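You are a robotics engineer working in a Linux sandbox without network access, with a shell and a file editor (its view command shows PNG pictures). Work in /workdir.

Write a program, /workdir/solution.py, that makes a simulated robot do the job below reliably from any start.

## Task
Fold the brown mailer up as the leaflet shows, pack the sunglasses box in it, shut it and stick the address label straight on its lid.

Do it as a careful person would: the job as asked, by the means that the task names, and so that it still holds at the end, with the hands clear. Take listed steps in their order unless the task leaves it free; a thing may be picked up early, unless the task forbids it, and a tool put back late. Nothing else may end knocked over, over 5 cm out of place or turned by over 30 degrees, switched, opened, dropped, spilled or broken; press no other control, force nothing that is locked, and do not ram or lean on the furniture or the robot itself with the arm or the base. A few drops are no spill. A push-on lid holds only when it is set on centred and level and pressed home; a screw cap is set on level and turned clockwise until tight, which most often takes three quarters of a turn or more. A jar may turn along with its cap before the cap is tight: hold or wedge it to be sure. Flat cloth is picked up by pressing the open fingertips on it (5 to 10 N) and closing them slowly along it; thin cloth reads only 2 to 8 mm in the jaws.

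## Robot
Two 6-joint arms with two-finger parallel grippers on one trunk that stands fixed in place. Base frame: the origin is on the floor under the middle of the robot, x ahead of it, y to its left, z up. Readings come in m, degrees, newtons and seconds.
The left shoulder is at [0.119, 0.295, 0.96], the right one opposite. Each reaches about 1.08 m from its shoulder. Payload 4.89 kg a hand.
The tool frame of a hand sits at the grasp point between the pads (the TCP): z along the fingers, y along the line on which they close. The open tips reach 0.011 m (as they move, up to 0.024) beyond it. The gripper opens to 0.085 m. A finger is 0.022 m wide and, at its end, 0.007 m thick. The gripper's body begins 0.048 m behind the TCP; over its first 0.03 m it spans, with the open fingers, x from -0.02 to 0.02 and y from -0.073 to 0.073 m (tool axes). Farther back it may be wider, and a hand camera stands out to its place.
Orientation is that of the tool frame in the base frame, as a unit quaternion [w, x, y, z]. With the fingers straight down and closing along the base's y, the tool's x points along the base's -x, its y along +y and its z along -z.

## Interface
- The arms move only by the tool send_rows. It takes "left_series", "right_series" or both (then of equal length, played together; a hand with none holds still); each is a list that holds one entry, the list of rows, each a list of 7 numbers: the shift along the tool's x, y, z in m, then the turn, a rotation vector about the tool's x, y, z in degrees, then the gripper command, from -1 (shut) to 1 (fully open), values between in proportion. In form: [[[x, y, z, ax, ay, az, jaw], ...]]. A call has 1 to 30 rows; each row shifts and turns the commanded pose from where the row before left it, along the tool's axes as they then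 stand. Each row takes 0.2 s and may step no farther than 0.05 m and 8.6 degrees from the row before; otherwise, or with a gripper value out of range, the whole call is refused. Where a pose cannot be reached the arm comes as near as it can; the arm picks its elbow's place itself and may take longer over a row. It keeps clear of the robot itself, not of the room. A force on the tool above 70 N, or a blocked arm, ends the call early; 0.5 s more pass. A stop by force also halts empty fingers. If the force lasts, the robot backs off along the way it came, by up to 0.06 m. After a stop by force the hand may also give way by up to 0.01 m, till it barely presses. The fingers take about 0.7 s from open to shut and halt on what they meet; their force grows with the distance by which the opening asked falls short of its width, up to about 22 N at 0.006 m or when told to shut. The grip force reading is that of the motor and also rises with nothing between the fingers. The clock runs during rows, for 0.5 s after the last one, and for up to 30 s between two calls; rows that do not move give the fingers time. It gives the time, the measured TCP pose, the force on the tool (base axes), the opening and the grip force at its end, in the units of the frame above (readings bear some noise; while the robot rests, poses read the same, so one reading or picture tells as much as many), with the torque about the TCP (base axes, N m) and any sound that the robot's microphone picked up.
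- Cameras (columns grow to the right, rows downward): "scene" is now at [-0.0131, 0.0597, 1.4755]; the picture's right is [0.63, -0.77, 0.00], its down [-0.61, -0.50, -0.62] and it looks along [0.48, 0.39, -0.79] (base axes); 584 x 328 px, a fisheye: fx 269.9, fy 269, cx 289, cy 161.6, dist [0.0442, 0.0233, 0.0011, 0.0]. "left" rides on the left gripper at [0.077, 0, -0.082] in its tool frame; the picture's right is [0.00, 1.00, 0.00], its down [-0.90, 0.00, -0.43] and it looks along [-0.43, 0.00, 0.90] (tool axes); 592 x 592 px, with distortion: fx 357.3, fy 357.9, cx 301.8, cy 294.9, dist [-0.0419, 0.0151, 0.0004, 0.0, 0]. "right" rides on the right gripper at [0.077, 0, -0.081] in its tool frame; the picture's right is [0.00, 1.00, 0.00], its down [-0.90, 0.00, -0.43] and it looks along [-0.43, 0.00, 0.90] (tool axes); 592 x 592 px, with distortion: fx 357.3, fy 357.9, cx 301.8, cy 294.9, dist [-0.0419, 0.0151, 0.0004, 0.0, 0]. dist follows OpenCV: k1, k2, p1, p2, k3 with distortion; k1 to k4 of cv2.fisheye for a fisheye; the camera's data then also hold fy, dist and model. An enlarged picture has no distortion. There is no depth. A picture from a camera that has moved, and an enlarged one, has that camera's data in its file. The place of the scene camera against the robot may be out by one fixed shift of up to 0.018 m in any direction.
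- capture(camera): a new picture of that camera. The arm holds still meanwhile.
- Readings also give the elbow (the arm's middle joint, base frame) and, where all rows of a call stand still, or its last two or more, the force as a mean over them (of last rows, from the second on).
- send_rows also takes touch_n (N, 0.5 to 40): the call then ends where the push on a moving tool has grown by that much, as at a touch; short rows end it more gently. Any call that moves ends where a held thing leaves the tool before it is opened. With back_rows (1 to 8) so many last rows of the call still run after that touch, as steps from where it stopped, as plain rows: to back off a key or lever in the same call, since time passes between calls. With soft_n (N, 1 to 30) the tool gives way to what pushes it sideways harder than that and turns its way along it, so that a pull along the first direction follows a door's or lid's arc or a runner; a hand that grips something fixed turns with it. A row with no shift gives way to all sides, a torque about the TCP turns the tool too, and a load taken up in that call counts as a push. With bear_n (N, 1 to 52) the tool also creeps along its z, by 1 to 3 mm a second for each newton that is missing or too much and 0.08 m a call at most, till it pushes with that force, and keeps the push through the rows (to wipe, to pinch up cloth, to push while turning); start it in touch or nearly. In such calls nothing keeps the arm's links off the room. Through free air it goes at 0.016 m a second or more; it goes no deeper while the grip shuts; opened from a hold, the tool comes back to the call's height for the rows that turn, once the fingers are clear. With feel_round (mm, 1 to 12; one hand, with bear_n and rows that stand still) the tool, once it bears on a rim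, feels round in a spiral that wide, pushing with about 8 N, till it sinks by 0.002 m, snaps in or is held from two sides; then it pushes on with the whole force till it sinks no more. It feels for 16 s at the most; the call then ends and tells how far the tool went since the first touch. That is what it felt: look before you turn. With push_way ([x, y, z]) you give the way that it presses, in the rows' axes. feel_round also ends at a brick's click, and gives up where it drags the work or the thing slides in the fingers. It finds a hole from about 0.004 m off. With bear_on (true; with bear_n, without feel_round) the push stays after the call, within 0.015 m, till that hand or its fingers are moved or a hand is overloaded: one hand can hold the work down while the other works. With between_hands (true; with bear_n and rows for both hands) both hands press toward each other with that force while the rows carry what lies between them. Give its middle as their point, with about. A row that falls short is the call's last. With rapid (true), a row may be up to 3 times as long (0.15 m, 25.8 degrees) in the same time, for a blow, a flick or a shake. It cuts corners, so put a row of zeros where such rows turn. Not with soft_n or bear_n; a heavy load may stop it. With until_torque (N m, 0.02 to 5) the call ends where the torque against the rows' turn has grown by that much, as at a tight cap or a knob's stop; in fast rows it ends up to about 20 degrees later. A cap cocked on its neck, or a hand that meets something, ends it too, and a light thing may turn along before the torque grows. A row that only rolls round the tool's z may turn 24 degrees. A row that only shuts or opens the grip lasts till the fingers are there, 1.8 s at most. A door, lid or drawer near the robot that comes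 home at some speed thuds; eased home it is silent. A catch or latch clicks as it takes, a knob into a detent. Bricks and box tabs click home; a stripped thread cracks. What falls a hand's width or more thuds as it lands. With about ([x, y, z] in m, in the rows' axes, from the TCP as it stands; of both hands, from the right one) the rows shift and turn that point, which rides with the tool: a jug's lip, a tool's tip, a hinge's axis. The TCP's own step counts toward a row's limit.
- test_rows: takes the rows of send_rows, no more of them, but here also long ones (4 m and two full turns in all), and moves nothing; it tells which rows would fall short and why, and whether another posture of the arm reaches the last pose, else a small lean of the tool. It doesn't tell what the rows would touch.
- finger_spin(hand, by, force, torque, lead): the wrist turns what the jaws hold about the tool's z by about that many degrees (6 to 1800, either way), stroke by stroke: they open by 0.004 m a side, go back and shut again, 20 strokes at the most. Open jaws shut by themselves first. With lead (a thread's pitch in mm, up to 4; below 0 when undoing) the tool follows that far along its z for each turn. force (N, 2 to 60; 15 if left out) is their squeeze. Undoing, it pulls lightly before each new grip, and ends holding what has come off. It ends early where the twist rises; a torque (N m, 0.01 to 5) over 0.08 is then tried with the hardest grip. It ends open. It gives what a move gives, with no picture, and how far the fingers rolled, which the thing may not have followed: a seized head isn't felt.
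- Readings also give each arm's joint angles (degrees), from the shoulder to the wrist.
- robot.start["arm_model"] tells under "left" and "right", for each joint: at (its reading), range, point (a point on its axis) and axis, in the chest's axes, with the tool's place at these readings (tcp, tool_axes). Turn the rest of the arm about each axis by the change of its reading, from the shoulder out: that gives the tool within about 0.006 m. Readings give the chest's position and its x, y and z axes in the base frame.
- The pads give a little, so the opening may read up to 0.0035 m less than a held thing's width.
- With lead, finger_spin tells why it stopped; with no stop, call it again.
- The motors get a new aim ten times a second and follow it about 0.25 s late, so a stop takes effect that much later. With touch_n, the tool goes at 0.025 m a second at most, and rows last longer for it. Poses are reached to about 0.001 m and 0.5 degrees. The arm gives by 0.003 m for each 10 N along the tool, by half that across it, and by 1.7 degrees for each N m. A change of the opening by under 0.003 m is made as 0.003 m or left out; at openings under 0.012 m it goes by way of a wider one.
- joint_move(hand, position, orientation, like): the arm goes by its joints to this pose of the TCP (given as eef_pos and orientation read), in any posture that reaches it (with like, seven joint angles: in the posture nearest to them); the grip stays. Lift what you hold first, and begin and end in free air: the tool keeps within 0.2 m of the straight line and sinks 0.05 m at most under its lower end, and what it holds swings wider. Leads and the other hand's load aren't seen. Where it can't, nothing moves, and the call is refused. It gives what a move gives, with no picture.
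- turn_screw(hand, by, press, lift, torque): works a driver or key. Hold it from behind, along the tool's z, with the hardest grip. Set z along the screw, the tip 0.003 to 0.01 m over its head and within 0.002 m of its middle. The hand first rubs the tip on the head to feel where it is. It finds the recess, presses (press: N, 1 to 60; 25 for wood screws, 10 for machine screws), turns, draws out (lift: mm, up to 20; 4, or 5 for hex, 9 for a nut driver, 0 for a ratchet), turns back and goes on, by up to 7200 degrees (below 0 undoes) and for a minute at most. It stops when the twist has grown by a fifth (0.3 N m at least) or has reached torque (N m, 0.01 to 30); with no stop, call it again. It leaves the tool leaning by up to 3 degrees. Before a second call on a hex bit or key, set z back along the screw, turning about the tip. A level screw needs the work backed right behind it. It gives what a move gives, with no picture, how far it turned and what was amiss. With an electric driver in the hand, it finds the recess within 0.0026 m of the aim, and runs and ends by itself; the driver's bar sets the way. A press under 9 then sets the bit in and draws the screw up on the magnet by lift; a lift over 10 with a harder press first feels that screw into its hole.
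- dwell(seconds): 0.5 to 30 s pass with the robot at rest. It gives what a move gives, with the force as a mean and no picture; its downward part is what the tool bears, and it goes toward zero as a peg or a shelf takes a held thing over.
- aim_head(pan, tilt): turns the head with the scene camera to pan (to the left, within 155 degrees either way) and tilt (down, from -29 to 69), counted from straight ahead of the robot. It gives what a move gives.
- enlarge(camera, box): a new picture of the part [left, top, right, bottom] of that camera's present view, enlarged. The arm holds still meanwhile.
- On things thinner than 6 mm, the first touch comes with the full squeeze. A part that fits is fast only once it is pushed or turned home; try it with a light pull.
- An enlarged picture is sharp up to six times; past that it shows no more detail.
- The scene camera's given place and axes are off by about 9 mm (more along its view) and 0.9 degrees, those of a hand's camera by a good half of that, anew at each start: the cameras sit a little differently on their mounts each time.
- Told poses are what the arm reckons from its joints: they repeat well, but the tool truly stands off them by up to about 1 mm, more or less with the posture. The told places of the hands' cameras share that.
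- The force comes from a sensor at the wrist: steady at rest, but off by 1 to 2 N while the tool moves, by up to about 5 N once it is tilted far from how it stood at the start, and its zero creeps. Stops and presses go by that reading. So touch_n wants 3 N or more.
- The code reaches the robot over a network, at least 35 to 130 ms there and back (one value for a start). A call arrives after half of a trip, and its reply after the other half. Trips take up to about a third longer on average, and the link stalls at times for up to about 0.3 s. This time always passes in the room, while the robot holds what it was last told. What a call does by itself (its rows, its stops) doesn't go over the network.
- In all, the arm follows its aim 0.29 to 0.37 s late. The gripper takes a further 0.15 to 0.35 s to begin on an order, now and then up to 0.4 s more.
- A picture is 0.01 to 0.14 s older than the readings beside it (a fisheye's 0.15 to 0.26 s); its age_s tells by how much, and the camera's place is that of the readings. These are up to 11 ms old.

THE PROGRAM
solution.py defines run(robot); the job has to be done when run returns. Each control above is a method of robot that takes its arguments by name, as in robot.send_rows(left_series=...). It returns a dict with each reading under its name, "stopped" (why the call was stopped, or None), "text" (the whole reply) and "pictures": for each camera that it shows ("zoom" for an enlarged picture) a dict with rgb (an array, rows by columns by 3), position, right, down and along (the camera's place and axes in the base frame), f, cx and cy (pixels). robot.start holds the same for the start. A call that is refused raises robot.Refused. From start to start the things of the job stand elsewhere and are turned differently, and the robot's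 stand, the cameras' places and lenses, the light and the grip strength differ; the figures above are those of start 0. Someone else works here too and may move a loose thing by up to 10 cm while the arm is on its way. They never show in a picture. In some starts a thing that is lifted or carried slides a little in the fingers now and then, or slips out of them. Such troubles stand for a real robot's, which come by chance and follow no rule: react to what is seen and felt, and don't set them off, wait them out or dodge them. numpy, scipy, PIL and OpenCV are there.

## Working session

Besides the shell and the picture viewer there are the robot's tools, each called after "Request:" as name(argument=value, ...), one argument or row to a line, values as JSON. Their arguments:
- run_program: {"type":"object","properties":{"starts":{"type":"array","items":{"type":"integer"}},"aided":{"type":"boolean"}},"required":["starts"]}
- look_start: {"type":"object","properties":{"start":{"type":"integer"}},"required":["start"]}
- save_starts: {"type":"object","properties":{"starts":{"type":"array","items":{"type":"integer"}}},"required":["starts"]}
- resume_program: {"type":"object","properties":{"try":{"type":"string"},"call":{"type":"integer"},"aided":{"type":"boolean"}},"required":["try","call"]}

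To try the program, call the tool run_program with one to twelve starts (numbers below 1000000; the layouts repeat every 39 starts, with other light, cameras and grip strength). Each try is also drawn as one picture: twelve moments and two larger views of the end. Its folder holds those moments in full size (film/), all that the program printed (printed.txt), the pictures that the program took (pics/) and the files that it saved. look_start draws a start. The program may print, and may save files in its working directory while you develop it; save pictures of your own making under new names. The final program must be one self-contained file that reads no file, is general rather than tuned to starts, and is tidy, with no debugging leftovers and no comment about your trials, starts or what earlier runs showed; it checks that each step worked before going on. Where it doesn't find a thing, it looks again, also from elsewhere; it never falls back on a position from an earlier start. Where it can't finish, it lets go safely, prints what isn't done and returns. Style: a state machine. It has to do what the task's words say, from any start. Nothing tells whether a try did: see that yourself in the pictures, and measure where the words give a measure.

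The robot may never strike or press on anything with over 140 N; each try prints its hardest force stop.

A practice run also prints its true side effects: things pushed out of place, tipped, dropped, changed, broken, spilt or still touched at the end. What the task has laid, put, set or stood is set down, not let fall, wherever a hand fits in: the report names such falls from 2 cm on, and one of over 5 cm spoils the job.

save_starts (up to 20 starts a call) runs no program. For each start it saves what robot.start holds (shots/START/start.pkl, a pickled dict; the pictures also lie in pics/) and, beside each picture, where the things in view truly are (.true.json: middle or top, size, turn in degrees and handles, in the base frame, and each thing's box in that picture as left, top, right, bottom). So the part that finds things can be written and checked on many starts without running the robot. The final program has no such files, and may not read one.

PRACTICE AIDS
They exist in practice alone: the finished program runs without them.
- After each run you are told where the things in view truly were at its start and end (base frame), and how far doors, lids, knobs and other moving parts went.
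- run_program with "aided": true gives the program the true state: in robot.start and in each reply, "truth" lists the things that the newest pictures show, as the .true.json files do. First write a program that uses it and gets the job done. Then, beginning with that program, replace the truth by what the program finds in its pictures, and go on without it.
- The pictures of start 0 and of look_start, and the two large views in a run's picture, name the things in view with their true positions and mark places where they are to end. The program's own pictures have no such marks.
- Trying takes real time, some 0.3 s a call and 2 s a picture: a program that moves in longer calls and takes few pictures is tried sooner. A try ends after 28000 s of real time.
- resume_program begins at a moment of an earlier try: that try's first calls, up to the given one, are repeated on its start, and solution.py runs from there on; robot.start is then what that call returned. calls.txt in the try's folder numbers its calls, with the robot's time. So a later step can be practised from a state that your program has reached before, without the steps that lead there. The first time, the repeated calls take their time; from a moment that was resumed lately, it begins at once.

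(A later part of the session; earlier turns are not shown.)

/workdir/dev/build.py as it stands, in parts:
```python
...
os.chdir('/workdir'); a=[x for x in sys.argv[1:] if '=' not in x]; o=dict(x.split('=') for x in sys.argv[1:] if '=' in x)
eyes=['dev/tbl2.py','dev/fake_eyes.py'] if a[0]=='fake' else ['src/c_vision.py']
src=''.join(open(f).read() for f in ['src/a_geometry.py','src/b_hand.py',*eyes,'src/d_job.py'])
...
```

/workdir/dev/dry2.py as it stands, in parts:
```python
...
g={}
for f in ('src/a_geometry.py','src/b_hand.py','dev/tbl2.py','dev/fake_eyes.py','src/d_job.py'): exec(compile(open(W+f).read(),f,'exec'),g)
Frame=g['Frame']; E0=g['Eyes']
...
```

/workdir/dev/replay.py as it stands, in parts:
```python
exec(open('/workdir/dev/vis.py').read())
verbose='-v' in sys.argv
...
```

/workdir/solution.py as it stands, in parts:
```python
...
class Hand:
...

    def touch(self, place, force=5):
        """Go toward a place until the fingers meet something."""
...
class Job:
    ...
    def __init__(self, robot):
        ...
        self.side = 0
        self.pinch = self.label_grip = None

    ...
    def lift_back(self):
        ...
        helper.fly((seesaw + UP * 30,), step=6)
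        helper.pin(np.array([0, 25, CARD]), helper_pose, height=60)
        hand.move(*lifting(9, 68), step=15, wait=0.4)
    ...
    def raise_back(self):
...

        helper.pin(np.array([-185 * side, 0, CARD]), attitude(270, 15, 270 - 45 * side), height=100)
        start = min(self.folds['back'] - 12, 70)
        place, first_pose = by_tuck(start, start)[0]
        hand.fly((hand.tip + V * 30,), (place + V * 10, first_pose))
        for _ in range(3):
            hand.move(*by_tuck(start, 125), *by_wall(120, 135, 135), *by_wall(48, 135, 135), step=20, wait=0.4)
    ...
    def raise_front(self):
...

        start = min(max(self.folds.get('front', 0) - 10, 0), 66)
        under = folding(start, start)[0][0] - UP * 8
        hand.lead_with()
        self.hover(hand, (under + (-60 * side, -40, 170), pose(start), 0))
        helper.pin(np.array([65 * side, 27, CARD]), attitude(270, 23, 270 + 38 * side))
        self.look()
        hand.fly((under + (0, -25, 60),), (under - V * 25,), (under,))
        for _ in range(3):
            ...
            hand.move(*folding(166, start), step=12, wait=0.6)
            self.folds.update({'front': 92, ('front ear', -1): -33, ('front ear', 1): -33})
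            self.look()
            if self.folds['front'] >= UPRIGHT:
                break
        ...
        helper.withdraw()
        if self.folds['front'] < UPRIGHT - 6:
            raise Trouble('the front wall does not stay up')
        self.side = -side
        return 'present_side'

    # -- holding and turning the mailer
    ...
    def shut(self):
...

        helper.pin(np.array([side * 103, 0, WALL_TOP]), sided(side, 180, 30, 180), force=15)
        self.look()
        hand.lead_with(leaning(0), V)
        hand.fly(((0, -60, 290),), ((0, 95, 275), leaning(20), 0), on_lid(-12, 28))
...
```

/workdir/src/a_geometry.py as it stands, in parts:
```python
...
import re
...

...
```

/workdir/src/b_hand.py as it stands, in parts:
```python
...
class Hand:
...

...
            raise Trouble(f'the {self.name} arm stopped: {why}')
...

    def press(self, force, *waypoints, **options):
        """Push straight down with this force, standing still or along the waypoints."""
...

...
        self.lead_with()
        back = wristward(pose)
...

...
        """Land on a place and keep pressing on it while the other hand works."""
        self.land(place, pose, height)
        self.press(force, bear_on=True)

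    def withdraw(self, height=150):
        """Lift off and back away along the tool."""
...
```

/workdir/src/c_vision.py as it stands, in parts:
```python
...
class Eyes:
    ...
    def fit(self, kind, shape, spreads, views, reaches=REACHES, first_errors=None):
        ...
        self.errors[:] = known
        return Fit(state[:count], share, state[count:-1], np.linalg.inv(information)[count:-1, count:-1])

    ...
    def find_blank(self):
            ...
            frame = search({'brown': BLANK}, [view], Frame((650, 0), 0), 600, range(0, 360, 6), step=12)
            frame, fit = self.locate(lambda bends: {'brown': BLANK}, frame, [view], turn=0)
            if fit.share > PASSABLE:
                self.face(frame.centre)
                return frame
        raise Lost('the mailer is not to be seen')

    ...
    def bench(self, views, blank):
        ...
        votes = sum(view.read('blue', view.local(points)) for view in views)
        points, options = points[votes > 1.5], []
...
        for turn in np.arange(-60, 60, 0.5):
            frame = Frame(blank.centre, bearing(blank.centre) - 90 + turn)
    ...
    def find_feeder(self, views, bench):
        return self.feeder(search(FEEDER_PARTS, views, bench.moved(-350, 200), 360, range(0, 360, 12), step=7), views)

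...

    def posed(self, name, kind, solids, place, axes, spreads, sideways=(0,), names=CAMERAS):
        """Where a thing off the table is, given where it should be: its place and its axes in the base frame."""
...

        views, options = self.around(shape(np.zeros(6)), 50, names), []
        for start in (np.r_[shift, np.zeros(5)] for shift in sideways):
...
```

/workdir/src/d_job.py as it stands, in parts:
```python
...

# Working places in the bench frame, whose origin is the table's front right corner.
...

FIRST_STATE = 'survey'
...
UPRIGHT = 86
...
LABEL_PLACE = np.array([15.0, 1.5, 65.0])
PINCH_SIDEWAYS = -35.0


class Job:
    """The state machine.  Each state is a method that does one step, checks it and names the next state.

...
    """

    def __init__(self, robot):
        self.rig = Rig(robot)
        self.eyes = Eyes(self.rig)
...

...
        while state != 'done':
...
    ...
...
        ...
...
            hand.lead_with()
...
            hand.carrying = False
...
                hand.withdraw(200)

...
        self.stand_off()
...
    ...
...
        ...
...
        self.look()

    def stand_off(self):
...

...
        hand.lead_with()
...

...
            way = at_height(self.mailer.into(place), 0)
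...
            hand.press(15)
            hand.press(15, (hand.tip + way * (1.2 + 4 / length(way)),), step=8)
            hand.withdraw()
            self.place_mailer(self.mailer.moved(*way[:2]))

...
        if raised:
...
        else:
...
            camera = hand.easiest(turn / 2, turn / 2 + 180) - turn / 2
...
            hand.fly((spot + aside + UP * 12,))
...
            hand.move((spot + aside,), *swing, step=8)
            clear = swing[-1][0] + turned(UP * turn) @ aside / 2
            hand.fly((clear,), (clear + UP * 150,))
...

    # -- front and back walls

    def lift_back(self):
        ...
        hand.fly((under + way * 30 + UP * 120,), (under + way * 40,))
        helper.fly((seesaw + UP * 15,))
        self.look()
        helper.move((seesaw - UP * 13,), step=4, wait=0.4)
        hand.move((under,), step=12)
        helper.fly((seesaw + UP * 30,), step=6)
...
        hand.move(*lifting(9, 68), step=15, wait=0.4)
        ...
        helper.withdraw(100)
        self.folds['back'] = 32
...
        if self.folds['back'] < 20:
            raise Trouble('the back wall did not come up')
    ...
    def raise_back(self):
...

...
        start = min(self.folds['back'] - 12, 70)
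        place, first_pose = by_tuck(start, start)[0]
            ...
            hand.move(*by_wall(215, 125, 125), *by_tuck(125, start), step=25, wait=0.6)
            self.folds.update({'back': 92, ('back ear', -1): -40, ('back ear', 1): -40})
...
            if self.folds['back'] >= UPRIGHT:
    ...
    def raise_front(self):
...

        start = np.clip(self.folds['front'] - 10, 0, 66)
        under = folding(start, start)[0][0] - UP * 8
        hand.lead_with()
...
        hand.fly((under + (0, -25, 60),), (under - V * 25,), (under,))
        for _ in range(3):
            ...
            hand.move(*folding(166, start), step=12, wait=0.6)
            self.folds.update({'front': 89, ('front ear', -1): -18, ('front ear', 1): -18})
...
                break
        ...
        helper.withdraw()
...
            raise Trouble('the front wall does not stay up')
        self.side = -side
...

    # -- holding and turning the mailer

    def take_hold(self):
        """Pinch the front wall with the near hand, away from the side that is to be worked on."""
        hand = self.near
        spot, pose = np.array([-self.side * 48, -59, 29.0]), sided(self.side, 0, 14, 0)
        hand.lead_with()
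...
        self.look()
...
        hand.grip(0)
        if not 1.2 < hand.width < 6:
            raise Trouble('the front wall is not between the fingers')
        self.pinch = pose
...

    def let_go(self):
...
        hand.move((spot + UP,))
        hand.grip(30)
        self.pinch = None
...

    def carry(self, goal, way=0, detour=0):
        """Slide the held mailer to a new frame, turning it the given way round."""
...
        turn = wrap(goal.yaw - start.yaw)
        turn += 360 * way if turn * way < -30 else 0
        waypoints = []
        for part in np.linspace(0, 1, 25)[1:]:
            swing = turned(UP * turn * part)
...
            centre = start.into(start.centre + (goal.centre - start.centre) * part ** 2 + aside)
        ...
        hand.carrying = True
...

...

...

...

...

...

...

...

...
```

View /tmp/m.png

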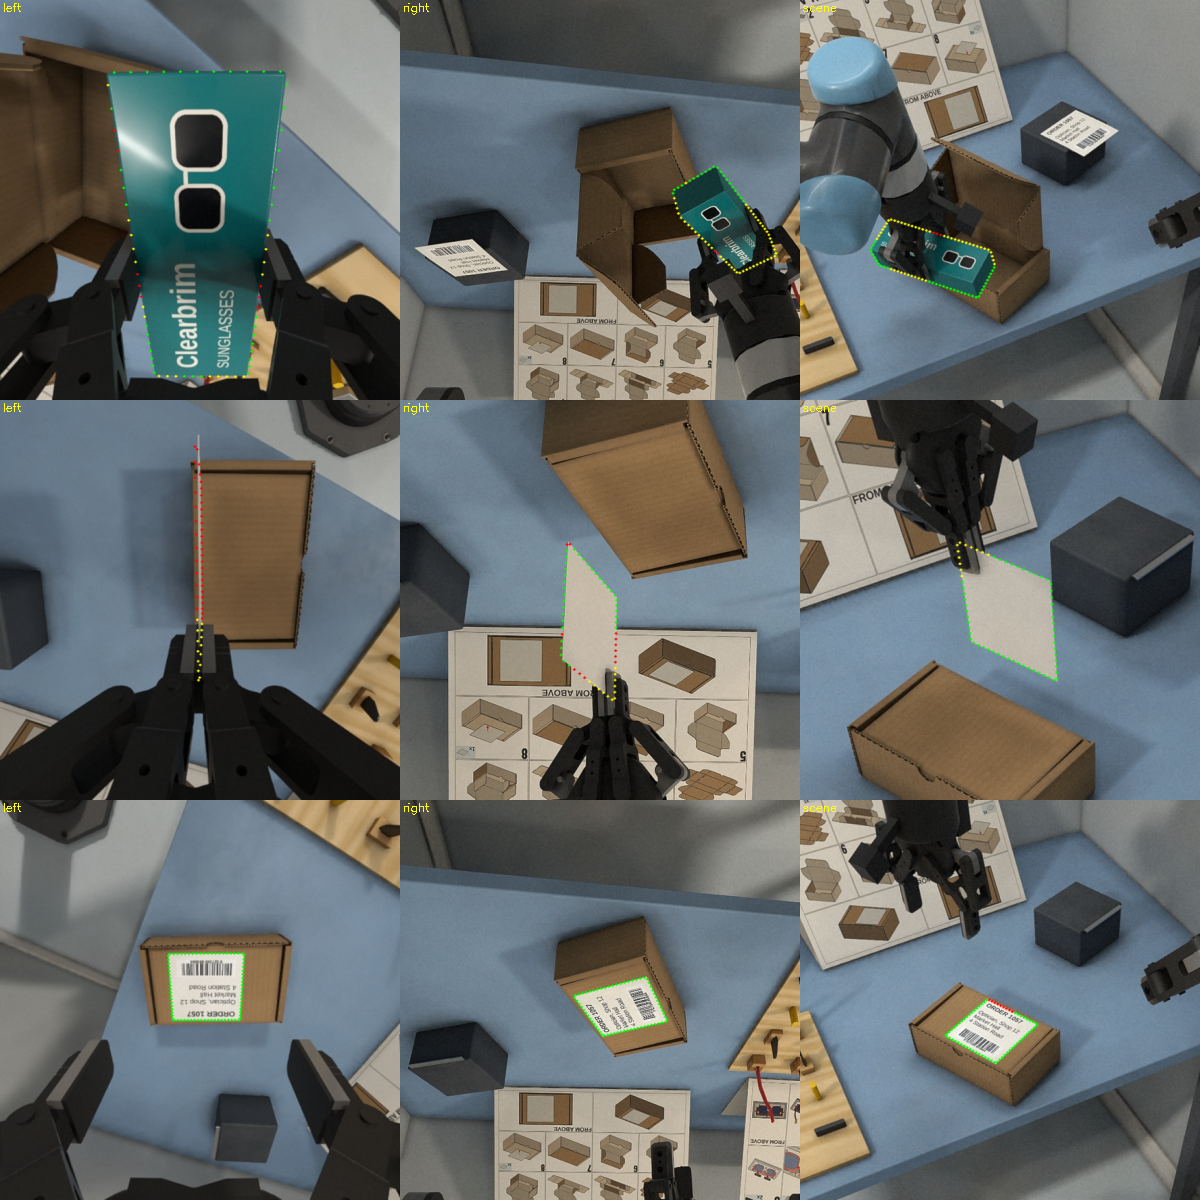

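```bash
cd /workdir && cp src/d_job.py /tmp/d_job_old.py
python - <<'E'
import sys; sys.path.insert(0,'/workdir/dev')
from ed import edit
edit('src/a_geometry.py',("from collections import namedtuple","from collections import Counter, namedtuple"))
s=open('src/b_hand.py').read()
a=s.index("    def touch(self"); b=s.index("    def press(self")
s=s[:a]+'''    def feel(self, *waypoints, force=5):
        """Go slowly through the waypoints; tell whether the hand met something on the way."""
        why = self.follow(waypoints, step=4, touch_n=force)
        if why and 'changed by' not in why:
            raise Trouble(f'the {self.name} arm stopped: {why}')
        return bool(why)

'''+s[b:]
a=s.index("    def land(self"); b=s.index("    def withdraw(self")
s=s[:a]+'''    def land(self, place, pose, height=65, force=5):
        """Come in along the tool with shut fingers, feeling the way from this height on, and touch down on a place."""
        self.lead_with()
        back = wristward(pose)
        self.fly((place + back * height / back[2], pose, 0))
        touched = self.feel((place + back * 10 + UP * 6,), (place - UP * 8,), force=force)
        if not touched or abs(self.tip[2] - place[2] - 3) > 8:
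            raise Trouble(f'the {self.name} hand did not land where it should')

    def pin(self, place, pose, height=65, force=30):
        """Land on a place and keep pressing on it while the other hand works."""
        self.land(place, pose, height)
        self.press(force, bear_on=True)

'''+s[b:]
open('src/b_hand.py','w').write(s)

edit('src/c_vision.py',
("    def whole(self, name):\n        return self.view(name, self.rig.robot.capture(camera=name)['pictures'][name])\n\n",""),
("        points, options = points[votes > 1.5], []\n","        points, options = points[votes > 1.5], []\n        if len(points) < 500:\n            raise Lost('the table top is not to be seen')\n"),
("spreads, sideways=(0,)):","spreads, sideways=(0,), names=CAMERAS):"),
("self.around(shape(np.zeros(6)), 50), []","self.around(shape(np.zeros(6)), 50, names), []"),
("range(0, 360, 10), step=7), views)","range(0, 360, 12), step=7), views)"),
("        return Fit(state","        return Fit(state"),
('''            frame, fit = self.locate(lambda bends: {'brown': BLANK}, frame, [view], turn=0)
            if fit.share > PASSABLE:
                self.face(frame.centre)
                return frame
''','''            frame, fit = self.locate(lambda bends: {'brown': BLANK}, frame, [view], turn=0)
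            if fit.share > PASSABLE:
                self.face(frame.centre)
                return frame
'''))

s=open('src/d_job.py').read()
def swap(start,end,new):
    global s
    a=s.index(start); b=s.index(end,a) if end else len(s); s=s[:a]+new+s[b:]
swap("# Working places in the bench frame","    def slide_blank",'''# Working places in the bench frame, whose origin is the table's front right corner.
OVERHANG_PLACE = (-470, 35)
SIDE_PLACE = (-485, 101)
PACKING_PLACE = (-444, 180)
PICKING_ZONES = {'left': ((-215, 55), (-160, 95)), 'right': ((-225, 55), (-215, 95))}
BLANK_ROOM = -217

FIRST_STATE = 'survey'
STAGING = {**dict.fromkeys(('lift_back', 'raise_back', 'raise_front'), 'align'),
           **dict.fromkeys(('fold_ears', 'raise_side', 'roll_side', 'crease_tuck', 'fold_wing'), 'present_side'),
           **dict.fromkeys(('fetch_box', 'shut'), 'face_front')}
TASKS = (('folding the mailer', 'fetch_box'), ('packing the sunglasses box', 'shut'), ('shutting the mailer', 'peel_label'),
         ('sticking the label on', 'done'))
VIEWPOINTS = ((-85, 470), (0, 520), (85, 470))
UPRIGHT = 86
BOX_GRIP = 52
GRIP_DEPTH = 14
LABEL_PLACE = np.array([15.0, 1.5, 65.0])
PINCH_SIDEWAYS = -35.0


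class Job:
    """The state machine.  Each state is a method that does one step, checks it and names the next state.

    A state that meets trouble leads to recover, from there to the state that lays the mailer ready, and back.
    """

    def __init__(self, robot):
        self.rig = Rig(robot)
        self.eyes = Eyes(self.rig)
        self.near = self.far = self.bench = self.free = None
        self.mailer = self.station = self.box = self.feeder = None
        self.folds = dict.fromkeys(CREASES, 0)
        self.step, self.side = FIRST_STATE, 0
        self.pinch = self.load = self.skew = None

    def work(self):
        state, visits = FIRST_STATE, Counter()
        while state != 'done':
            visits[state, self.side] += 1
            if visits[state, self.side] > (8 if state == 'recover' else 5):
                return self.give_up(visits)
            if state != 'recover' and state not in STAGING.values():
                self.step = state
            try:
                state = getattr(self, state)()
            except (Trouble, self.rig.robot.Refused) as trouble:
                print(f'{state}: {trouble}')
                state = 'recover'
        print('The mailer is folded, packed, shut and labelled.')

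    def staged(self, step):
        """Go on to a step by way of the state that lays the mailer ready for it."""
        self.step = step
        return STAGING.get(step, step)

    # -- trouble

    def free_hands(self):
        """Let go of the mailer and back away from it; the sunglasses box or the label stays in the hand."""
        self.pinch = None
        if self.load == 'box' and self.near.width < BOX_GRIP + 0.7:
            self.load = None
        for hand in (self.far, self.near):
            hand.lead_with()
            hand.resync()
            hand.carrying = False
            if hand.tip[2] < 250:
                if not (self.load and hand is self.near):
                    hand.grip(min(FULL_GAP, hand.gap + 14), wait=0.4)
                hand.withdraw(200)

    def recover(self):
        """Free the hands, find the things again and take the interrupted step up anew."""
        if self.step == 'survey':
            for hand in self.rig.hands:
                hand.resync()
                hand.fly((self.rig.frame.into(hand.shoulder + (340, 0, 80)), attitude(hand.pose[0] - self.rig.frame.yaw)))
            return 'survey'
        self.free_hands()
        self.stand_off()
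        if self.load:
            return 'pack' if self.load == 'box' else 'stick_label'
        side = self.side
        doubtful = {'lift_back': ['back'], 'raise_back': ['back'], 'raise_front': ['front'], 'shut': ['lid', 'tuck'],
                    'fold_ears': [('front ear', side), ('back ear', side)], 'crease_tuck': ['tuck'], 'fold_wing': [('wing', side)],
                    'raise_side': [('outer', side), ('top', side)], 'roll_side': [('outer', side), ('top', side), ('inner', side)]}
        self.seek(self.mailer.centre, lambda: self.measure(*doubtful.get(self.step, ())))
        if self.step in ('make_room', 'fetch_box', 'pick_box', 'pack'):
            if self.step == 'pack' and self.packed():
                return self.staged('shut')
            self.box = self.seek(self.box.centre, lambda: self.eyes.find_box(self.eyes.around(self.bench.out(WORK_AREA)), self.bench))
            return self.staged('make_room' if self.step == 'make_room' else 'fetch_box')
        if self.step in ('peel_label', 'stick_label'):
            self.feeder = self.seek(self.feeder.centre, lambda: self.eyes.feeder(self.feeder))
            return 'peel_label'
        if self.step == 'lift_back' and self.folds['back'] > 20:
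            return self.staged('raise_back')
        if self.step == 'roll_side' and self.folds['top', side] < 20:
            return self.staged('raise_side')
        return self.staged(self.step)

    def give_up(self, visits):
        reached = {state for state, _ in visits}
        print('Not done:', ', '.join(task for task, following in TASKS if following not in reached))
        if self.bench is None:
            return
        try:
            self.free_hands()
            if self.load == 'box':
                hand, self.rig.frame = self.near, self.bench
                place = np.array([*PICKING_ZONES[hand.name][0], 0])
                hand.fly(hand.above(280), (place + UP * 280, attitude(hand.easiest(0, 180))), (place + UP * 60,))
                hand.feel((place + UP * 5,))
                hand.grip(FULL_GAP, wait=0.6)
                hand.withdraw(200)
        except (Trouble, self.rig.robot.Refused) as trouble:
            print(f'The hands could not be cleared: {trouble}')

    # -- looking

    def place_mailer(self, frame):
        self.mailer = self.rig.frame = frame

    def measure(self, *doubtful):
        """Measure the mailer's place and creases afresh; tell how far off it was."""
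        names = CAMERAS if self.pinch is None else (self.far.name, 'scene')
        frame, self.folds = self.eyes.mailer(self.mailer, self.folds, doubtful, names)
        distance, turn = self.mailer.offset(frame)
        self.place_mailer(frame)
        return distance + 3 * turn

    def look(self, *doubtful):
        """Measure in the middle of a step, which cannot go on if the mailer has moved far."""
        if self.measure(*doubtful) > 30:
            raise Trouble('the mailer has moved')

    def displaced(self):
        distance, turn = self.mailer.offset(self.station)
        return distance > 22 or turn > 7

    def hover(self, hand, *waypoints, anywhere=False):
        """Fly to a place over the mailer and look from there, following it if it has been moved."""
        for _ in range(4):
            hand.fly(*waypoints)
            still = self.measure() < 15
            if not anywhere and self.displaced():
                break
            if still:
                return
            waypoints = hand.above(self.height() + 20), (at_height(waypoints[-1][0], self.height() + 20),), waypoints[-1]
        raise Trouble('the mailer has been moved')

    def height(self):
        """A height at which the fingertips pass over all of the mailer and the things beside it."""
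        return max(130, mailer_plates(self.folds)[..., 2].max() + 20)

    def hold_down(self, hand, place, pose, force=30):
        hand.lead_with()
        self.hover(hand, (place + wristward(pose) * 130, pose, 0))
        hand.pin(place, pose, force=force)
        self.look()

    def stand_off(self):
        """Take the far hand out of the way, to where it sees the mailer; only the left one has room to swing out."""
        hand, self.rig.frame = self.far, self.mailer
        toward = bearing(self.mailer.into(hand.shoulder)) - (24 if hand.side < 0 else 0)
        hand.fly(hand.above(200), hand.sighting(UP * 40, 660, attitude(toward, 40, toward)), step=45)

    def sight(self, place, swing, distance):
        """Bring the near hand's camera over a place in the base frame."""
        hand, target = self.near, self.rig.frame.into(place)
        home = bearing(self.rig.frame.into(hand.shoulder) - target)
        hand.fly(hand.above(300), hand.sighting(target, distance, attitude(home + swing, 8, home)), step=45)

    def seek(self, place, find):
        """Look at a place from one side after another, keeping clear of the wall, until a thing is found."""
        x, y, _ = self.bench.into(place)
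        for swing, distance in VIEWPOINTS[1:] + VIEWPOINTS[:1]:
            self.sight(self.bench.out((min(x, -340), max(y, 100), 40)), swing, distance)
            try:
                return find()
            except Lost as lost:
                print(f'{lost}; looking again')
        raise Trouble('looking from other sides did not help')

    def survey(self):
        """Find the blank, calibrate the cameras on it, then find the table's corner and the other things."""
        self.place_mailer(self.eyes.find_blank())
        self.near, self.far = sorted(self.rig.hands, key=lambda hand: length(hand.shoulder - self.mailer.centre))
        self.stand_off()
        blank, views = self.mailer.out(BLANK), []
        for viewpoint in VIEWPOINTS:
            self.sight(self.mailer.out(V * 70), *viewpoint)
            views += self.eyes.around(blank, 300, (self.near.name, 'scene'))
        views += self.eyes.around(blank, 200, [self.far.name])
        self.place_mailer(self.eyes.calibrate(views, self.mailer))
        self.bench = bench = self.eyes.bench(views, self.mailer)

        def find_things():
            fresh = self.eyes.around(bench.out(WORK_AREA), 50)
            views.extend(fresh)
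            return self.eyes.find_box(fresh, bench), self.eyes.find_feeder(fresh, bench)

        self.box, self.feeder = self.seek(bench.centre, find_things)
        known = [*self.mailer.out(BLANK[:, 0]), self.box.out(BOX[0, 0] * 1.15), self.feeder.out(FEEDER_BERTH)]
        self.free = FreeMap(bench, views, known)
        return 'make_room'

    # -- laying the blank ready

    def over_box(self, waypoint):
        """Fly to a waypoint that depends on the box's top and look; tell whether the box is where it was thought."""
        hand, self.rig.frame = self.near, self.bench
        hand.lead_with()
        hand.fly(hand.above(self.height() + 20), waypoint(self.box_top()))
        before, self.box = self.box, self.eyes.box(self.box)
        return before.offset(self.box)[0] < 12

    def box_top(self):
        return self.bench.into(self.box.out(UP * BOX_SIZE[2]))

    def shove_box(self, shift):
        """Slide the sunglasses box over the table under a fingertip, unless it is found to have been moved."""
        hand = self.near
        pose, last_pose = (attitude(300, 33, 205),) * 2 if hand.side > 0 else (attitude(240, 12, 225), attitude(240))
        if self.over_box(lambda top: (top + wristward(pose) * max(200, self.height()), pose, 0)):
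            hand.land(self.box_top(), pose, height=30, force=4)
            hand.press(9)
            hand.press(9, (hand.tip + at_height(shift, 0) * 1.1, last_pose), step=8)
            hand.withdraw(235)
            self.box = self.eyes.box(Frame(self.box.centre + self.bench.axes @ at_height(shift, 0), self.box.yaw))

    def make_room(self):
        """Get the sunglasses box out of the blank's way."""
        left, front, _ = self.bench.into(self.box.out(BOX[0, 0])).min(axis=0)
        if left > BLANK_ROOM - 5:
            return self.staged('lift_back')
        self.shove_box((BLANK_ROOM + 12 - left, max(0, 24 - front)))
        return 'make_room'

    def align(self):
        """Turn and slide the blank until its front wall sticks out over the table's edge."""
        self.station = goal = self.bench.moved(*OVERHANG_PLACE)
        self.rig.frame, raised = self.mailer, self.folds['back'] > 15
        for _ in range(20):
            distance, turn = self.mailer.offset(goal)
            if distance < 6 and turn < (4 if raised else 1.5):
                return self.step
            if raised:
                turn, place = wrap(goal.yaw - self.mailer.yaw) * (distance < 20 and turn >= 4), goal.centre
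            else:
                others = [self.box.out(BOX[0, 0]), self.feeder.out(FEEDER_BERTH)]
                turn, place = next_move(self.mailer, goal, self.free, others)
            if turn:
                self.turn_blank(turn, raised)
            else:
                self.slide_blank(place, raised)
            self.measure()
        raise Trouble('the blank does not come to lie at the table\\'s edge')

''')
swap("    def slide_blank","    # -- front and back walls",'''    def over_blank(self, spot, pose):
        """Bring the near hand over a spot; tell whether the blank is still where it was."""
        hand, before = self.near, self.mailer
        hand.lead_with()
        over = spot + wristward(pose) * self.height()
        self.hover(hand, hand.above(self.height()), (over, pose, 0), anywhere=True)
        return before.offset(self.mailer)[0] < 15

    def slide_blank(self, place, raised):
        """Drag the blank under a fingertip, which slips on it by about a sixth of the way."""
        hand, spot = self.near, np.array([0, 20 if raised else 35, CARD])
        pose = attitude(270, 23, 270 + 38 * hand.side) if raised else attitude(hand.pose[0] - self.mailer.yaw)
        if self.over_blank(spot, pose):
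            way = at_height(self.mailer.into(place), 0)
            hand.land(spot, pose, height=65 if raised else 25)
            hand.press(15)
            hand.press(15, (hand.tip + way * (1.2 + 4 / length(way)),), step=8)
            hand.withdraw()
            self.place_mailer(self.mailer.moved(*way[:2]))

    def turn_blank(self, turn, raised):
        """Push the tuck flap sideways or, once that is off the table, the right side flap."""
        hand, way = self.near, np.sign(turn)
        if raised:
            spot, aside, pivot, camera = np.array([215, -way * 65, 0.5]), -way * 15 * V, np.array([-45, 20, 0]), 0
        else:
            spot, aside, pivot = np.array([way * 94, 256, 0.5]), way * 15 * U, BLANK_PIVOT
            camera = hand.easiest(turn / 2, turn / 2 + 180) - turn / 2
        if self.over_blank(spot + aside, attitude(camera)):
            hand.fly((spot + aside + UP * 12,))
            swing = [(pivot + turned(UP * angle) @ (spot - pivot), attitude(camera + angle)) for angle in arc(0, turn, step=3)]
            hand.move((spot + aside,), *swing, step=8)
            clear = swing[-1][0] + turned(UP * turn) @ aside / 2
            hand.fly((clear,), (clear + UP * 150,))
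            self.place_mailer(self.mailer.swung(pivot, turn))

''')
open('src/d_job.py','w').write(s)
edit('src/d_job.py',
("        helper.fly((seesaw + UP * 15,))\n        helper.move(","        helper.fly((seesaw + UP * 15,))\n        self.look()\n        helper.move("),
("helper.pin(np.array([0, 25, CARD]), helper_pose, height=60)","helper.pin(np.array([0, 25, CARD]), helper_pose, height=35)"),
("        self.folds['back'] = 32\n        self.look()\n","        self.folds['back'] = 32\n        self.look('back')\n"),
("        helper.pin(np.array([-185 * side, 0, CARD]), attitude(270, 15, 270 - 45 * side), height=100)\n","        self.hold_down(helper, np.array([-185 * side, 0, CARD]), attitude(270, 15, 270 - 45 * side))\n"),
("        hand.fly((hand.tip + V * 30,), (place + V * 10, first_pose))\n",
 "        hand.lead_with()\n        if hand.tip[1] < 200:\n            hand.fly(hand.above(280), (at_height(place + V * 60, 280), first_pose, 0), (place + V * 60,))\n        else:\n            hand.fly((hand.tip + V * 30,))\n        hand.fly((place + V * 10, first_pose))\n"),
("('back ear', 1): -40})\n            self.look()","('back ear', 1): -40})\n            self.look('back')"),
('''        self.hover(hand, (under + (-60 * side, -40, 170), pose(start), 0))
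        helper.pin(np.array([65 * side, 27, CARD]), attitude(270, 23, 270 + 38 * side))
        self.look()
''','''        hand.fly((under + (-60 * side, -40, 170), pose(start), 0))
        self.hold_down(helper, np.array([65 * side, 27, CARD]), attitude(270, 23, 270 + 38 * side))
'''),
("min(max(self.folds.get('front', 0) - 10, 0), 66)","np.clip(self.folds['front'] - 10, 0, 66)"),
('''('front ear', -1): -33, ('front ear', 1): -33})
            self.look()
            if self.folds['front'] >= UPRIGHT:''','''('front ear', -1): -18, ('front ear', 1): -18})
            self.look('front')
            if self.folds['front'] >= UPRIGHT - 4:'''),
("{'front': 92, (","{'front': 89, ("),
('''        if self.folds['front'] < UPRIGHT - 6:
            raise Trouble('the front wall does not stay up')
        self.side = -side
        return 'present_side'
''','''        if self.folds['front'] < UPRIGHT - 10:
            raise Trouble('the front wall does not stay up')
        self.side = -side
        return self.staged('fold_ears')
'''))
s=open('src/d_job.py').read()
swap("    def take_hold","    # -- one side",'''    def take_hold(self):
        """Pinch the front wall with the near hand, away from the side that is to be worked on."""
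        hand = self.near
        spot, pose = np.array([-self.side * 48, -59, 29.0]), sided(self.side, 0, 14, 0)
        hand.lead_with()
        self.hover(hand, hand.above(150), (spot + (self.side * 8, -45, 110), pose, 40), anywhere=True)
        hand.fly((spot + (self.side * 8, -6, 52),))
        self.look()
        if hand.feel((spot + (self.side * 4, -2, 35),), (spot,), force=8):
            raise Trouble('the fingers met the front wall from above')
        hand.grip(0)
        if not 1.2 < hand.width < 6:
            raise Trouble('the front wall is not between the fingers')
        self.pinch = pose
        if self.mailer.offset(self.station)[0] > 22:
            self.carry(Frame(self.station.centre, self.mailer.yaw))

    def let_go(self):
        hand, spot = self.near, self.near.tip
        hand.move((spot + UP,))
        hand.grip(30)
        self.pinch = None
        hand.fly((spot + (self.side * 8, -4, 52),), (spot + (self.side * 8, -45, 110),))

    def carry(self, goal, way=0, detour=0):
        """Slide the held mailer to a new frame, turning it the given way round."""
        hand, start = self.near, self.mailer
        spot, pose, camera = hand.tip, self.pinch, hand.pose[0]
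        turn = wrap(goal.yaw - start.yaw)
        turn += 360 * way if turn * way < -30 else 0
        waypoints = []
        for part in np.linspace(0, 1, 25)[1:]:
            swing = turned(UP * turn * part)
            aside = self.bench.axes @ U * detour * np.sin(np.pi * part ** 2) * (abs(turn) > 90)
            centre = start.into(start.centre + (goal.centre - start.centre) * part ** 2 + aside)
            waypoints.append((centre + swing @ spot, np.r_[pose[0] + turn * part, swing[:2, :2] @ pose[1:]]))
        hand.carrying = True
        try:
            hand.move(*waypoints, step=20, turn=6)
        finally:
            hand.carrying, turn = False, hand.pose[0] - camera
            self.place_mailer(start.moved(*(hand.tip - turned(UP * turn) @ spot)[:2], turn))
            self.station = self.mailer

    def present_side(self):
        """Turn the mailer so that one side faces the far arm, and hold it down."""
        side, place = self.side, self.bench.out((*SIDE_PLACE, 0))
        second = side == self.near.side
        yaw = bearing(self.far.shoulder - place) - (90 - 90 * side) - 3 + (14 if second and side < 0 else 0)
        self.take_hold()
        self.carry(Frame(place, yaw), way=side * second, detour=30 * side * second)
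        self.near.press(15, bear_on=True)
        self.look()
        return self.step

''')
swap("        hand.lead_with()\n        if side != self.near.side:\n            self.nudge_lid(10, 70)","    def raise_side",'''        hand.lead_with()
        if side != self.near.side and self.folds['back'] > 88:
            self.ease_lid_back()
        for name, end, pose in (('back ear', 1, back_pose), ('front ear', -1, sided(side, 265, 26, 195))):
            def folding(*angles):
                return pushing(np.array([side * 95, end * 59, 33]), side * U, -end * V, 42, arc(*angles, step=14), pose)

            place, first_pose = folding(-68, -68)[0]
            hand.fly((place + wristward(first_pose) * 130, first_pose, 0))
            self.look()
            hand.fly((place,))
            hand.move(*folding(-68, 160), step=14, wait=3)
            hand.fly(*folding(160, 60), (folding(60, 60)[0][0] + (side * 50, 0, 80),), step=20)
            self.folds[name, side] = 90
        self.look(('front ear', side), ('back ear', side))
        if min(self.folds['front ear', side], self.folds['back ear', side]) < 60:
            raise Trouble('an ear does not stay folded in')
        return 'raise_side'

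    def ease_lid_back(self):
        """Push the wing back a little: a crease stays where it is put, within a few degrees."""
        side, hand = self.side, self.far
        hand.fly(((side * 200, 10, 150), sided(side, 250, 35, 180), 0), ((side * 130, 10, 150),))
        hand.move(((side * 130, 54, 150),), step=12, wait=0.6)
        hand.fly(((side * 130, 10, 150),), ((side * 210, 10, 150),))
        self.folds['back'] = 87

''')
swap("        self.folds.update({('outer', side): 48","    def crease_tuck",'''        self.folds.update({('outer', side): 48, ('top', side): 36})
        self.look(('outer', side))
        if self.folds['outer', side] < 25:
            raise Trouble('the side wall did not come up')
        return 'roll_side'

    def roll_side(self):
        """Straddle the wall, roll the inner wall down over the ears and press its tabs home."""
        side, hand = self.side, self.far

        def outer_finger(u, z, lean, gap):
            return (side * u, -12, z), sided(side, 270, lean, 180) - (0, 0, 7), gap

        def through(*places):
            return [outer_finger(*place) for place in places]

        self.rig.sounds.clear()
        hand.lead_with(attitude(270), side * U)
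        hand.fly(*through((215, 110, 30, 55), (215, 90, 50, 55), (190, 35, 55, 55)))
        hand.move(*through((160, 45, 55, 55), (130, 55, 55, 55), (102, 55, 48, 55), (101, 55, 25, 55), (101, 56, 0, 56),
                           (101, 48, 0, 55)), step=8, turn=5, wait=0.4)
        if hand.force[2] > 15:
            raise Trouble('the inner wall jams on the ears')
        hand.move(*through((101, 35, 0, 47), (101, 26, 0, 38), (101, 22, 0, 30), (101, 22, 0, 24), (101, 23, 0, 18),
                           (101, 24, 0, 12)), step=2.5, grip=2.5, wait=0.6)
        hand.lead_with()
        self.folds.update({(name, side): 90 for name in ('outer', 'top', 'inner', 'front ear', 'back ear')}, front=90, back=90)
        for force in (18, 24, 30):
            hand.move(outer_finger(95, 24, 0, 2), wait=1)
            hand.grip(28, wait=0.6)
            hand.fly(((side * 95, -12, 85),))
            self.look(('outer', side))
            if self.folds['outer', side] < 70:
                raise Trouble('the side wall springs open')
            hand.fly(((side * 94.5, -5, 76), None, 0))
            hand.feel(((side * 94.5, -5, 55),))
            hand.press(force)
            hand.fly(((side * 95, -12, 80),))
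            if 'click' in self.rig.sounds:
                break
            hand.fly((None, None, 36), outer_finger(95, 24, 0, 36), step=12)
        else:
            raise Trouble('the tabs did not click home')
        hand.withdraw()
        return 'crease_tuck' if side == self.near.side else 'fold_wing'

''')
swap("        hand.fly(((side * 220, 20, 230)","    def fold_wing",'''        hand.lead_with()
        hand.fly(((side * 220, 20, 230), sided(side, 180, 50, 180), 50))
        self.look('tuck')
        if self.folds['tuck'] > 35:
            return 'fold_wing'
        start = self.folds['tuck']
        hand.fly(on_tuck(130, start, 50), on_tuck(60, start, 50))
        hand.grip(0)
        if not 1.2 < hand.width < 6:
            raise Trouble('the tuck flap is not between the fingers')
        hand.move(*[on_tuck(60, angle, 0) for angle in arc(start, 98)], turn=6, wait=0.6)
        hand.move(*[on_tuck(60, angle, 0) for angle in arc(98, 60)], turn=6)
        hand.grip(36)
        hand.fly(on_tuck(150, 60, 36), ((side * 220, 20, 220), sided(side, 180, 70, 180)))
        self.folds['tuck'] = 50
        self.look('tuck')
        if self.folds['tuck'] < 30:
            raise Trouble('the tuck flap does not stay bent')
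        return 'fold_wing'

''')
swap("        self.folds['wing', side] = 92","    def shut",'''        self.folds['wing', side] = 92
        self.look(('wing', side))
        if self.folds['wing', side] < 82:
            print('the wing springs back; folding it again')
            return 'fold_wing'
        self.stand_off()
        if side == self.near.side:
            return self.staged('fetch_box')
        self.let_go()
        self.side = -side
        return self.staged('fold_ears')

    # -- packing and shutting

    def face_front(self):
        """Turn the mailer's front toward the near arm, unless it already stands so."""
        place = self.bench.out((*PACKING_PLACE, 0))
        goal = Frame(place, bearing(self.near.shoulder - place) + 90)
        if self.pinch is None:
            if max(self.mailer.offset(goal)) < 6:
                return self.step
            self.take_hold()
        self.near.move((self.near.tip + UP / 2,))
        self.carry(goal, way=-self.side)
        self.let_go()
        self.look()
        return self.step

    def way_to_zone(self):
        place = self.box_top()[:2]
        return np.clip(place, *PICKING_ZONES[self.near.name]) - place

    def fetch_box(self):
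        """Bring the sunglasses box to where the hand can take it from straight above."""
        if length(self.way_to_zone()) < 20:
            return 'pick_box'
        self.shove_box(self.way_to_zone())
        return 'fetch_box'

    def pick_box(self):
        """Take the sunglasses box by its long sides, gently: a hard grip would crack it."""
        hand = self.near

        def across():
            turn = self.box.yaw - self.bench.yaw
            return attitude(hand.easiest(turn, turn + 180))

        if not self.over_box(lambda top: (top + UP * self.height(), across(), 80)):
            return 'fetch_box'
        hand.fly((self.box_top() + UP * 45, across()))
        before, self.box = self.box, self.eyes.box(self.box)
        if before.offset(self.box)[0] > 8:
            return 'fetch_box'
        hand.fly((self.box_top() + UP * 15, across()))
        if hand.feel((self.box_top() - UP * (GRIP_DEPTH + tip_reach(80) - tip_reach(BOX_GRIP)),)):
            raise Trouble('the fingers met the sunglasses box from above')
        for gap in (BOX_GRIP + 6, BOX_GRIP + 3, BOX_GRIP):
            hand.grip(gap, wait=0.6)
        if hand.width < BOX_GRIP + 0.7:
            raise Trouble('the sunglasses box is not between the fingers')
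        self.load = 'box'
        return 'pack'

    def packed(self):
        top = self.mailer.out([(u, v, CARD + BOX_SIZE[2]) for u in range(-63, 64, 7) for v in range(-10, 26, 5)])
        return self.eyes.shows('teal', top) > 0.55

    def pack(self):
        """Carry the box low round the mailer, see how it sits in the fingers and set it in under the tuck flap."""
        hand, flip = self.near, np.diag([1, -1, -1])
        self.rig.frame = self.mailer
        pose = attitude(hand.easiest(0, 180), 13, 270)
        wanted, slip, offset = tool_axes(pose) @ flip, np.eye(3), UP * (GRIP_DEPTH - BOX_SIZE[2])

        def box_at(v, z):
            """The waypoint that puts the box's middle at v and its lowest edge at z."""
            bottom = np.array([0, v + 18 * sind(13), z + 27 * sind(13)])
            return bottom - wanted @ offset, attitude_of(wanted @ slip.T @ flip, pose[0])

        hand.carrying = True
        if hand.tip[2] < 60:
            beside = np.array([205, np.clip(hand.tip[1], -80, 40), 42])
            hand.fly(hand.above(42), (beside,), (at_height(beside, 105),), step=20)
            hand.fly(((170, -75, 110), pose), step=25)
        self.hover(hand, box_at(-95, 85), anywhere=True)
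        tip, upright = self.mailer.out(hand.tip), hand.measured()[1] @ flip
        place, axes = self.eyes.posed('sunglasses box', 'teal', BOX, tip + upright @ offset, upright, (12, 1, 6, 1, 8, 1), (0, -25, 25))
        slip, offset = upright.T @ axes, (place - tip) @ axes
        hand.fly(box_at(-60, 80), box_at(-24, 72), step=20)
        hand.feel(box_at(-20, 55), box_at(2, 20), box_at(7, 3.5), force=8)
        if hand.tip[2] > box_at(7, 12)[0][2]:
            raise Trouble('the sunglasses box does not go into the mailer')
        hand.carrying, self.load = False, None
        hand.grip(62, wait=0.4)
        hand.fly(box_at(0, 22), box_at(-18, 42), box_at(-40, 65), box_at(-90, 130), step=15)
        self.measure()
        if not self.packed():
            raise Trouble('the sunglasses box does not lie in the mailer')
        return self.staged('shut')

''')
swap("    def room_for","    def peel_label",'''    def room_for(self, hand, frame, place, pose):
        """The least of the arm's play and its distances from the table and from the wall at the table's right end."""
        axes = frame.axes @ tool_axes(pose)
        rods, play = hand.links(frame.out(place) - axes[:, 2] * tip_reach(0), axes)
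        ends = [(self.bench.into(end), radius) for *ends, radius in rods[:-1] for end in ends]
        return min(play, *(min(-end[0] - 15, max(end[2], -end[1])) - radius for end, radius in ends))

''')
swap("        hand.lead_with()\n        hand.fly(hand.above(220))","        skew += slant",'''        self.rig.frame, skew = self.feeder, max(range(0, 60, 5), key=merit)
        place, pose = corner(38, skew)
        hand.lead_with()
        hand.fly(hand.above(220), (place + (-40 * sind(skew), -70, 130), pose, 46))
        for waypoint in (place + (-15 * sind(skew), -60, 45), place + (0, -45, 8)):
            hand.fly((waypoint, pose), step=20)
            before, self.feeder = self.feeder, self.eyes.feeder(self.feeder)
            self.rig.frame = self.feeder
            if before.offset(self.feeder)[0] > 12:
                return 'peel_label'
        hand.fly((place + (0, -4, -2), pose), step=20)
        hand.move((place, pose, 0), grip=6, wait=1)
        hand.move(*[corner(slope, skew) for slope in arc(38, 90, step=5)], turn=5, wait=0.6)
        weight = hand.force[2]
        hand.move(corner(90, skew, 14), step=2, wait=0.4)
        if hand.force[2] < weight - 8:
            hand.move(corner(90, skew), step=2)
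            raise Trouble('the label does not come off the feeder')
        place = corner(90, skew, 14)[0]
        hand.fly((place + (0, 20, 50),), (place + (0, 20, 100),), step=8)
        self.load, self.skew = 'label', skew
        return 'stick_label'

    def stick_label(self):
        """Lay the label down from its far edge, then hold it with one finger while the glued one comes off."""
        hand, skew = self.near, self.skew
        self.rig.frame = self.mailer
        self.hover(hand, ((LABEL_PLACE[0] + PINCH_SIDEWAYS, 50, 205), label_pose(90, skew)), anywhere=True)
        tip, hanging = self.mailer.out(hand.tip), self.mailer.axes @ np.c_[U, -UP, V]
        place = tip + hanging @ (-PINCH_SIDEWAYS, 26 + 11 * sind(skew), 0)
        try:
            place, axes = self.eyes.posed('label', 'pale', LABEL, place, hanging, (6, 6, 2, 3, 1, 6), names=(self.far.name, 'scene'))
        except Lost:
            self.load = None
            raise
        (sideways, down, _), slant = (place - tip) @ axes, bearing(axes[:, 0] @ hanging)
''')
swap("        hand.fly(laying(65, 65, 40)","        hand.move(laying(45, 45), step=4",'''        hand.fly(laying(65, 65, 40), laying(45, 45, 22), step=20)
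        self.look()
''')
swap("        self.label_grip = None","# ---------------------------------------------------------------- planning",'''        self.load = None
        return 'rub_label'

    def rub_label(self):
        """Press the label on all over and check how it lies."""
        hand = self.near
        hand.lead_with()
        self.hover(hand, (LABEL_PLACE + UP * 110, attitude(hand.easiest(90, 270)), 0), anywhere=True)
        for u, v in ((0, 0), (0, 1), (1, 1), (1, 0), (1, -1), (0, -1), (-1, -1), (-1, 0), (-1, 1)):
            spot = LABEL_PLACE + np.array([u, v, 0]) * LABEL_SIZE / 3
            hand.fly(hand.above(spot[2] + 10), (spot + UP * 10,), (spot + UP * 5,))
            hand.press(10)
        hand.fly(hand.above(100), (LABEL_PLACE + (0, -60, 220), None, FULL_GAP))
        self.look()
        _, axes = self.eyes.posed('label', 'pale', LABEL, self.mailer.out(LABEL_PLACE), self.mailer.axes, (8, 8, 1, 0.5, 0.5, 6))
        print(f'The label lies {abs(bearing(axes[:, 0] @ self.mailer.axes)):.1f} degrees from straight.')
        return 'done'


''')
swap("BLANK_PIVOT =","    taken = ",'''BLANK_PIVOT = -52 * V
WORK_AREA = block((-650, 0, 0), (0, 430, 0))
FEEDER_BERTH = block((-75, -55, 0), (75, 100, 0))[0, 0]
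PUSHING_FINGER = block((94, 236, 0), (128, 276, 0))[0, 0]
BLANK_POINTS = np.linspace(BLANK[:, 0], np.roll(BLANK[:, 0], 1, axis=1), 5, endpoint=False).reshape(-1, 3)


def next_move(blank, goal, free, outlines):
    """The next turn of the blank, or else the place to slide it to first, that keeps it clear of other things."""
    bench = free.bench
''')
swap("def run(robot)",None,'''def run(robot):
    Job(robot).work()
''')
open('src/d_job.py','w').write(s)
edit('src/d_job.py',
("        helper.pin(np.array([side * 103, 0, WALL_TOP]), sided(side, 180, 30, 180), force=15)\n        self.look()\n","        self.hold_down(helper, np.array([side * 103, 0, WALL_TOP]), sided(side, 180, 30, 180), force=15)\n"),
("        self.look()\n        if self.folds['lid'] < 86:","        self.measure('lid')\n        if self.folds['lid'] < 84:"),
("    bench = free.bench\n    taken = ~free.cells\n","    bench, taken = free.bench, ~free.cells\n"),
("BLANK_POINTS = np.linspace(BLANK[:, 0], np.roll(BLANK[:, 0], 1, axis=1), 5, endpoint=False).reshape(-1, 3)","BLANK_POINTS = np.unique(np.linspace(BLANK[:, 0], np.roll(BLANK[:, 0], 1, axis=1), 6).reshape(-1, 3), axis=0)"))
E
cat dev/card.py | head -50; cat dev/tbl2.py | cut -c1-200
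```

```text
import numpy as np, cv2
from scipy.spatial.transform import Rotation as Rot
def mir(P): return P+[(-u,v) for u,v in P[::-1]]
def mirv(P): return P+[(u,-v) for u,v in P[::-1]]
PAN={'base':(None,None,None,mir([(98.3,-59),(98.3,59)])),
 'fw':('base',(0,-59),(-1,0),mir([(0,-111),(8,-114),(11,-122),(95,-122),(95,-59)])),
 'bw':('base',(0,59),(1,0),mir([(95,59),(95,121.7)])),
 'lid':('bw',(0,121.7),(1,0),mir([(87.3,121.7),(87.3,236.6)])),
 'tuck':('lid',(0,236.6),(1,0),mir([(83,236.6),(83,276),(77,290),(63,296)]))}
for k,s in(('l',-1),('r',1)):
    m=lambda P:[(s*u,v) for u,v in P]
    for n,f in(('f',-1),('b',1)): PAN[k+n+'e']=(n+'w',(s*95,0),(0,-s),m([(u,f*v) for u,v in[(95,62.5),(150,62.5),(150,105),(123,119.5),(95,119.5)]]))
    PAN[k+'ow']=('base',(s*98.3,0),(0,-s),m(mirv([(98.3,60.5),(161.3,60.5)])))
    PAN[k+'wt']=(k+'ow',(s*161.3,0),(0,-s),m(mirv([(161.3,56),(168.3,56)])))
    PAN[k+'iw']=(k+'wt',(s*168.3,0),(0,-s),m(mirv([(168.3,55),(230.5,53.5)])))
    PAN[k+'wing']=('lid',(s*87.3,0),(0,-s),m([(87.3,125),(90,125),(115,135),(130,153),(142,175),(142,215),(90,232),(87.3,232)]))
def pose(n,A):
    par,p,ax,_=PAN[n]
    if par is None: return np.eye(3),np.zeros(3)
    R,t=pose(par,A); p=np.array([*p,1.5]); r=Rot.from_rotvec(np.array([*ax,0.])*A.get(n,0),degrees=True).as_matrix()
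    return R@r,t+R@(p-r@p)
def poly(n,A):
    R,t=pose(n,A); P=np.array(PAN[n][3],float); return np.c_[P,np.full(len(P),1.5)]@R.T+t
def _pts(P):
    P=np.array(P,np.float32); E=np.vstack([np.linspace(a,b,int(np.hypot(*(b-a))/5)+2) for a,b in zip(P,np.roll(P,-1,0))])
    G=[(x,y) for x in np.arange(P[:,0].min(),P[:,0].max(),9) for y in np.arange(P[:,1].min(),P[:,1].max(),9) if cv2.pointPolygonTest(P,(float(x),float(y)),False)>0]
    Q=np.vstack([E,np.reshape(G,(-1,2))]); return np.c_[Q,np.full(len(Q),1.5)]
PTS={n:_pts(v[3]) for n,v in PAN.items()}
def points(n,A): R,t=pose(n,A); return PTS[n]@R.T+t
def parts(g):
    t=-32.6+np.sqrt(57.2**2-(g/2-5.5)**2); k=g/85; h=g/2
    B=[('pad',(-11,h,-t),(11,h+7,-t+37.5)),('back',(-7.3,h+7,-t+6),(7.3,h+13.5,-t+38)),('body',(-21,-44,62),(21,44,100)),('body',(-20,-20,48),(20,20,70)),
       ('block',(-58,-20,83),(-30,20,125)),('cam',(65,-14,83),(100,14,120)),('cam',(20,-12,100),(65,12,120))]
    b0=-t+37.5; bs=np.linspace(b0,80+15*k,9)
    for a,b in zip(bs,bs[1:]):
        m=(a+b)/2; y=np.interp(m,(b0,25+10*k,45,65,80+15*k),(h+20,30+48*k,48+30*k,66+12*k,55+23*k)); yi=np.interp(m,(b0,50),(h,5)); x=np.interp(m,(15,35,70),(15,18,20))
        B.append(('link',(-x,yi,a),(x,y,b)))
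    return B
def clear(Q,g):
    """Q: points in tool frame -> {part: (distance, index)}"""
    X=np.c_[Q[:,0],abs(Q[:,1]),-Q[:,2]]; out={}
    def note(n,d):
        D=np.linalg.norm(np.maximum(d,0),axis=1)+np.minimum(d.max(1),0); i=D.argmin(); out[n]=min(out.get(n,(1e9,0)),(D[i]-1.5,i))
    for n,lo,hi in parts(g): note(n,np.maximum(np.array(lo)-X,X-np.array(hi)))
    note('wrist',np.c_[np.hypot(X[:,0],X[:,1])-np.where(X[:,2]>140,42,38),np.maximum(95-X[:,2],X[:,2]-290)])
    return out

TB=[([581, 401], -97.0, [438, 570], -45.0), ([642, 358], 13.0, [403, 605], -45.0), ([529, -215], -86.0, [613, 93], -90.0), ([691, -235], 24.0, [663, 143], -90.0), ([629, -250], -78.0, [663, 43], -90.0
```

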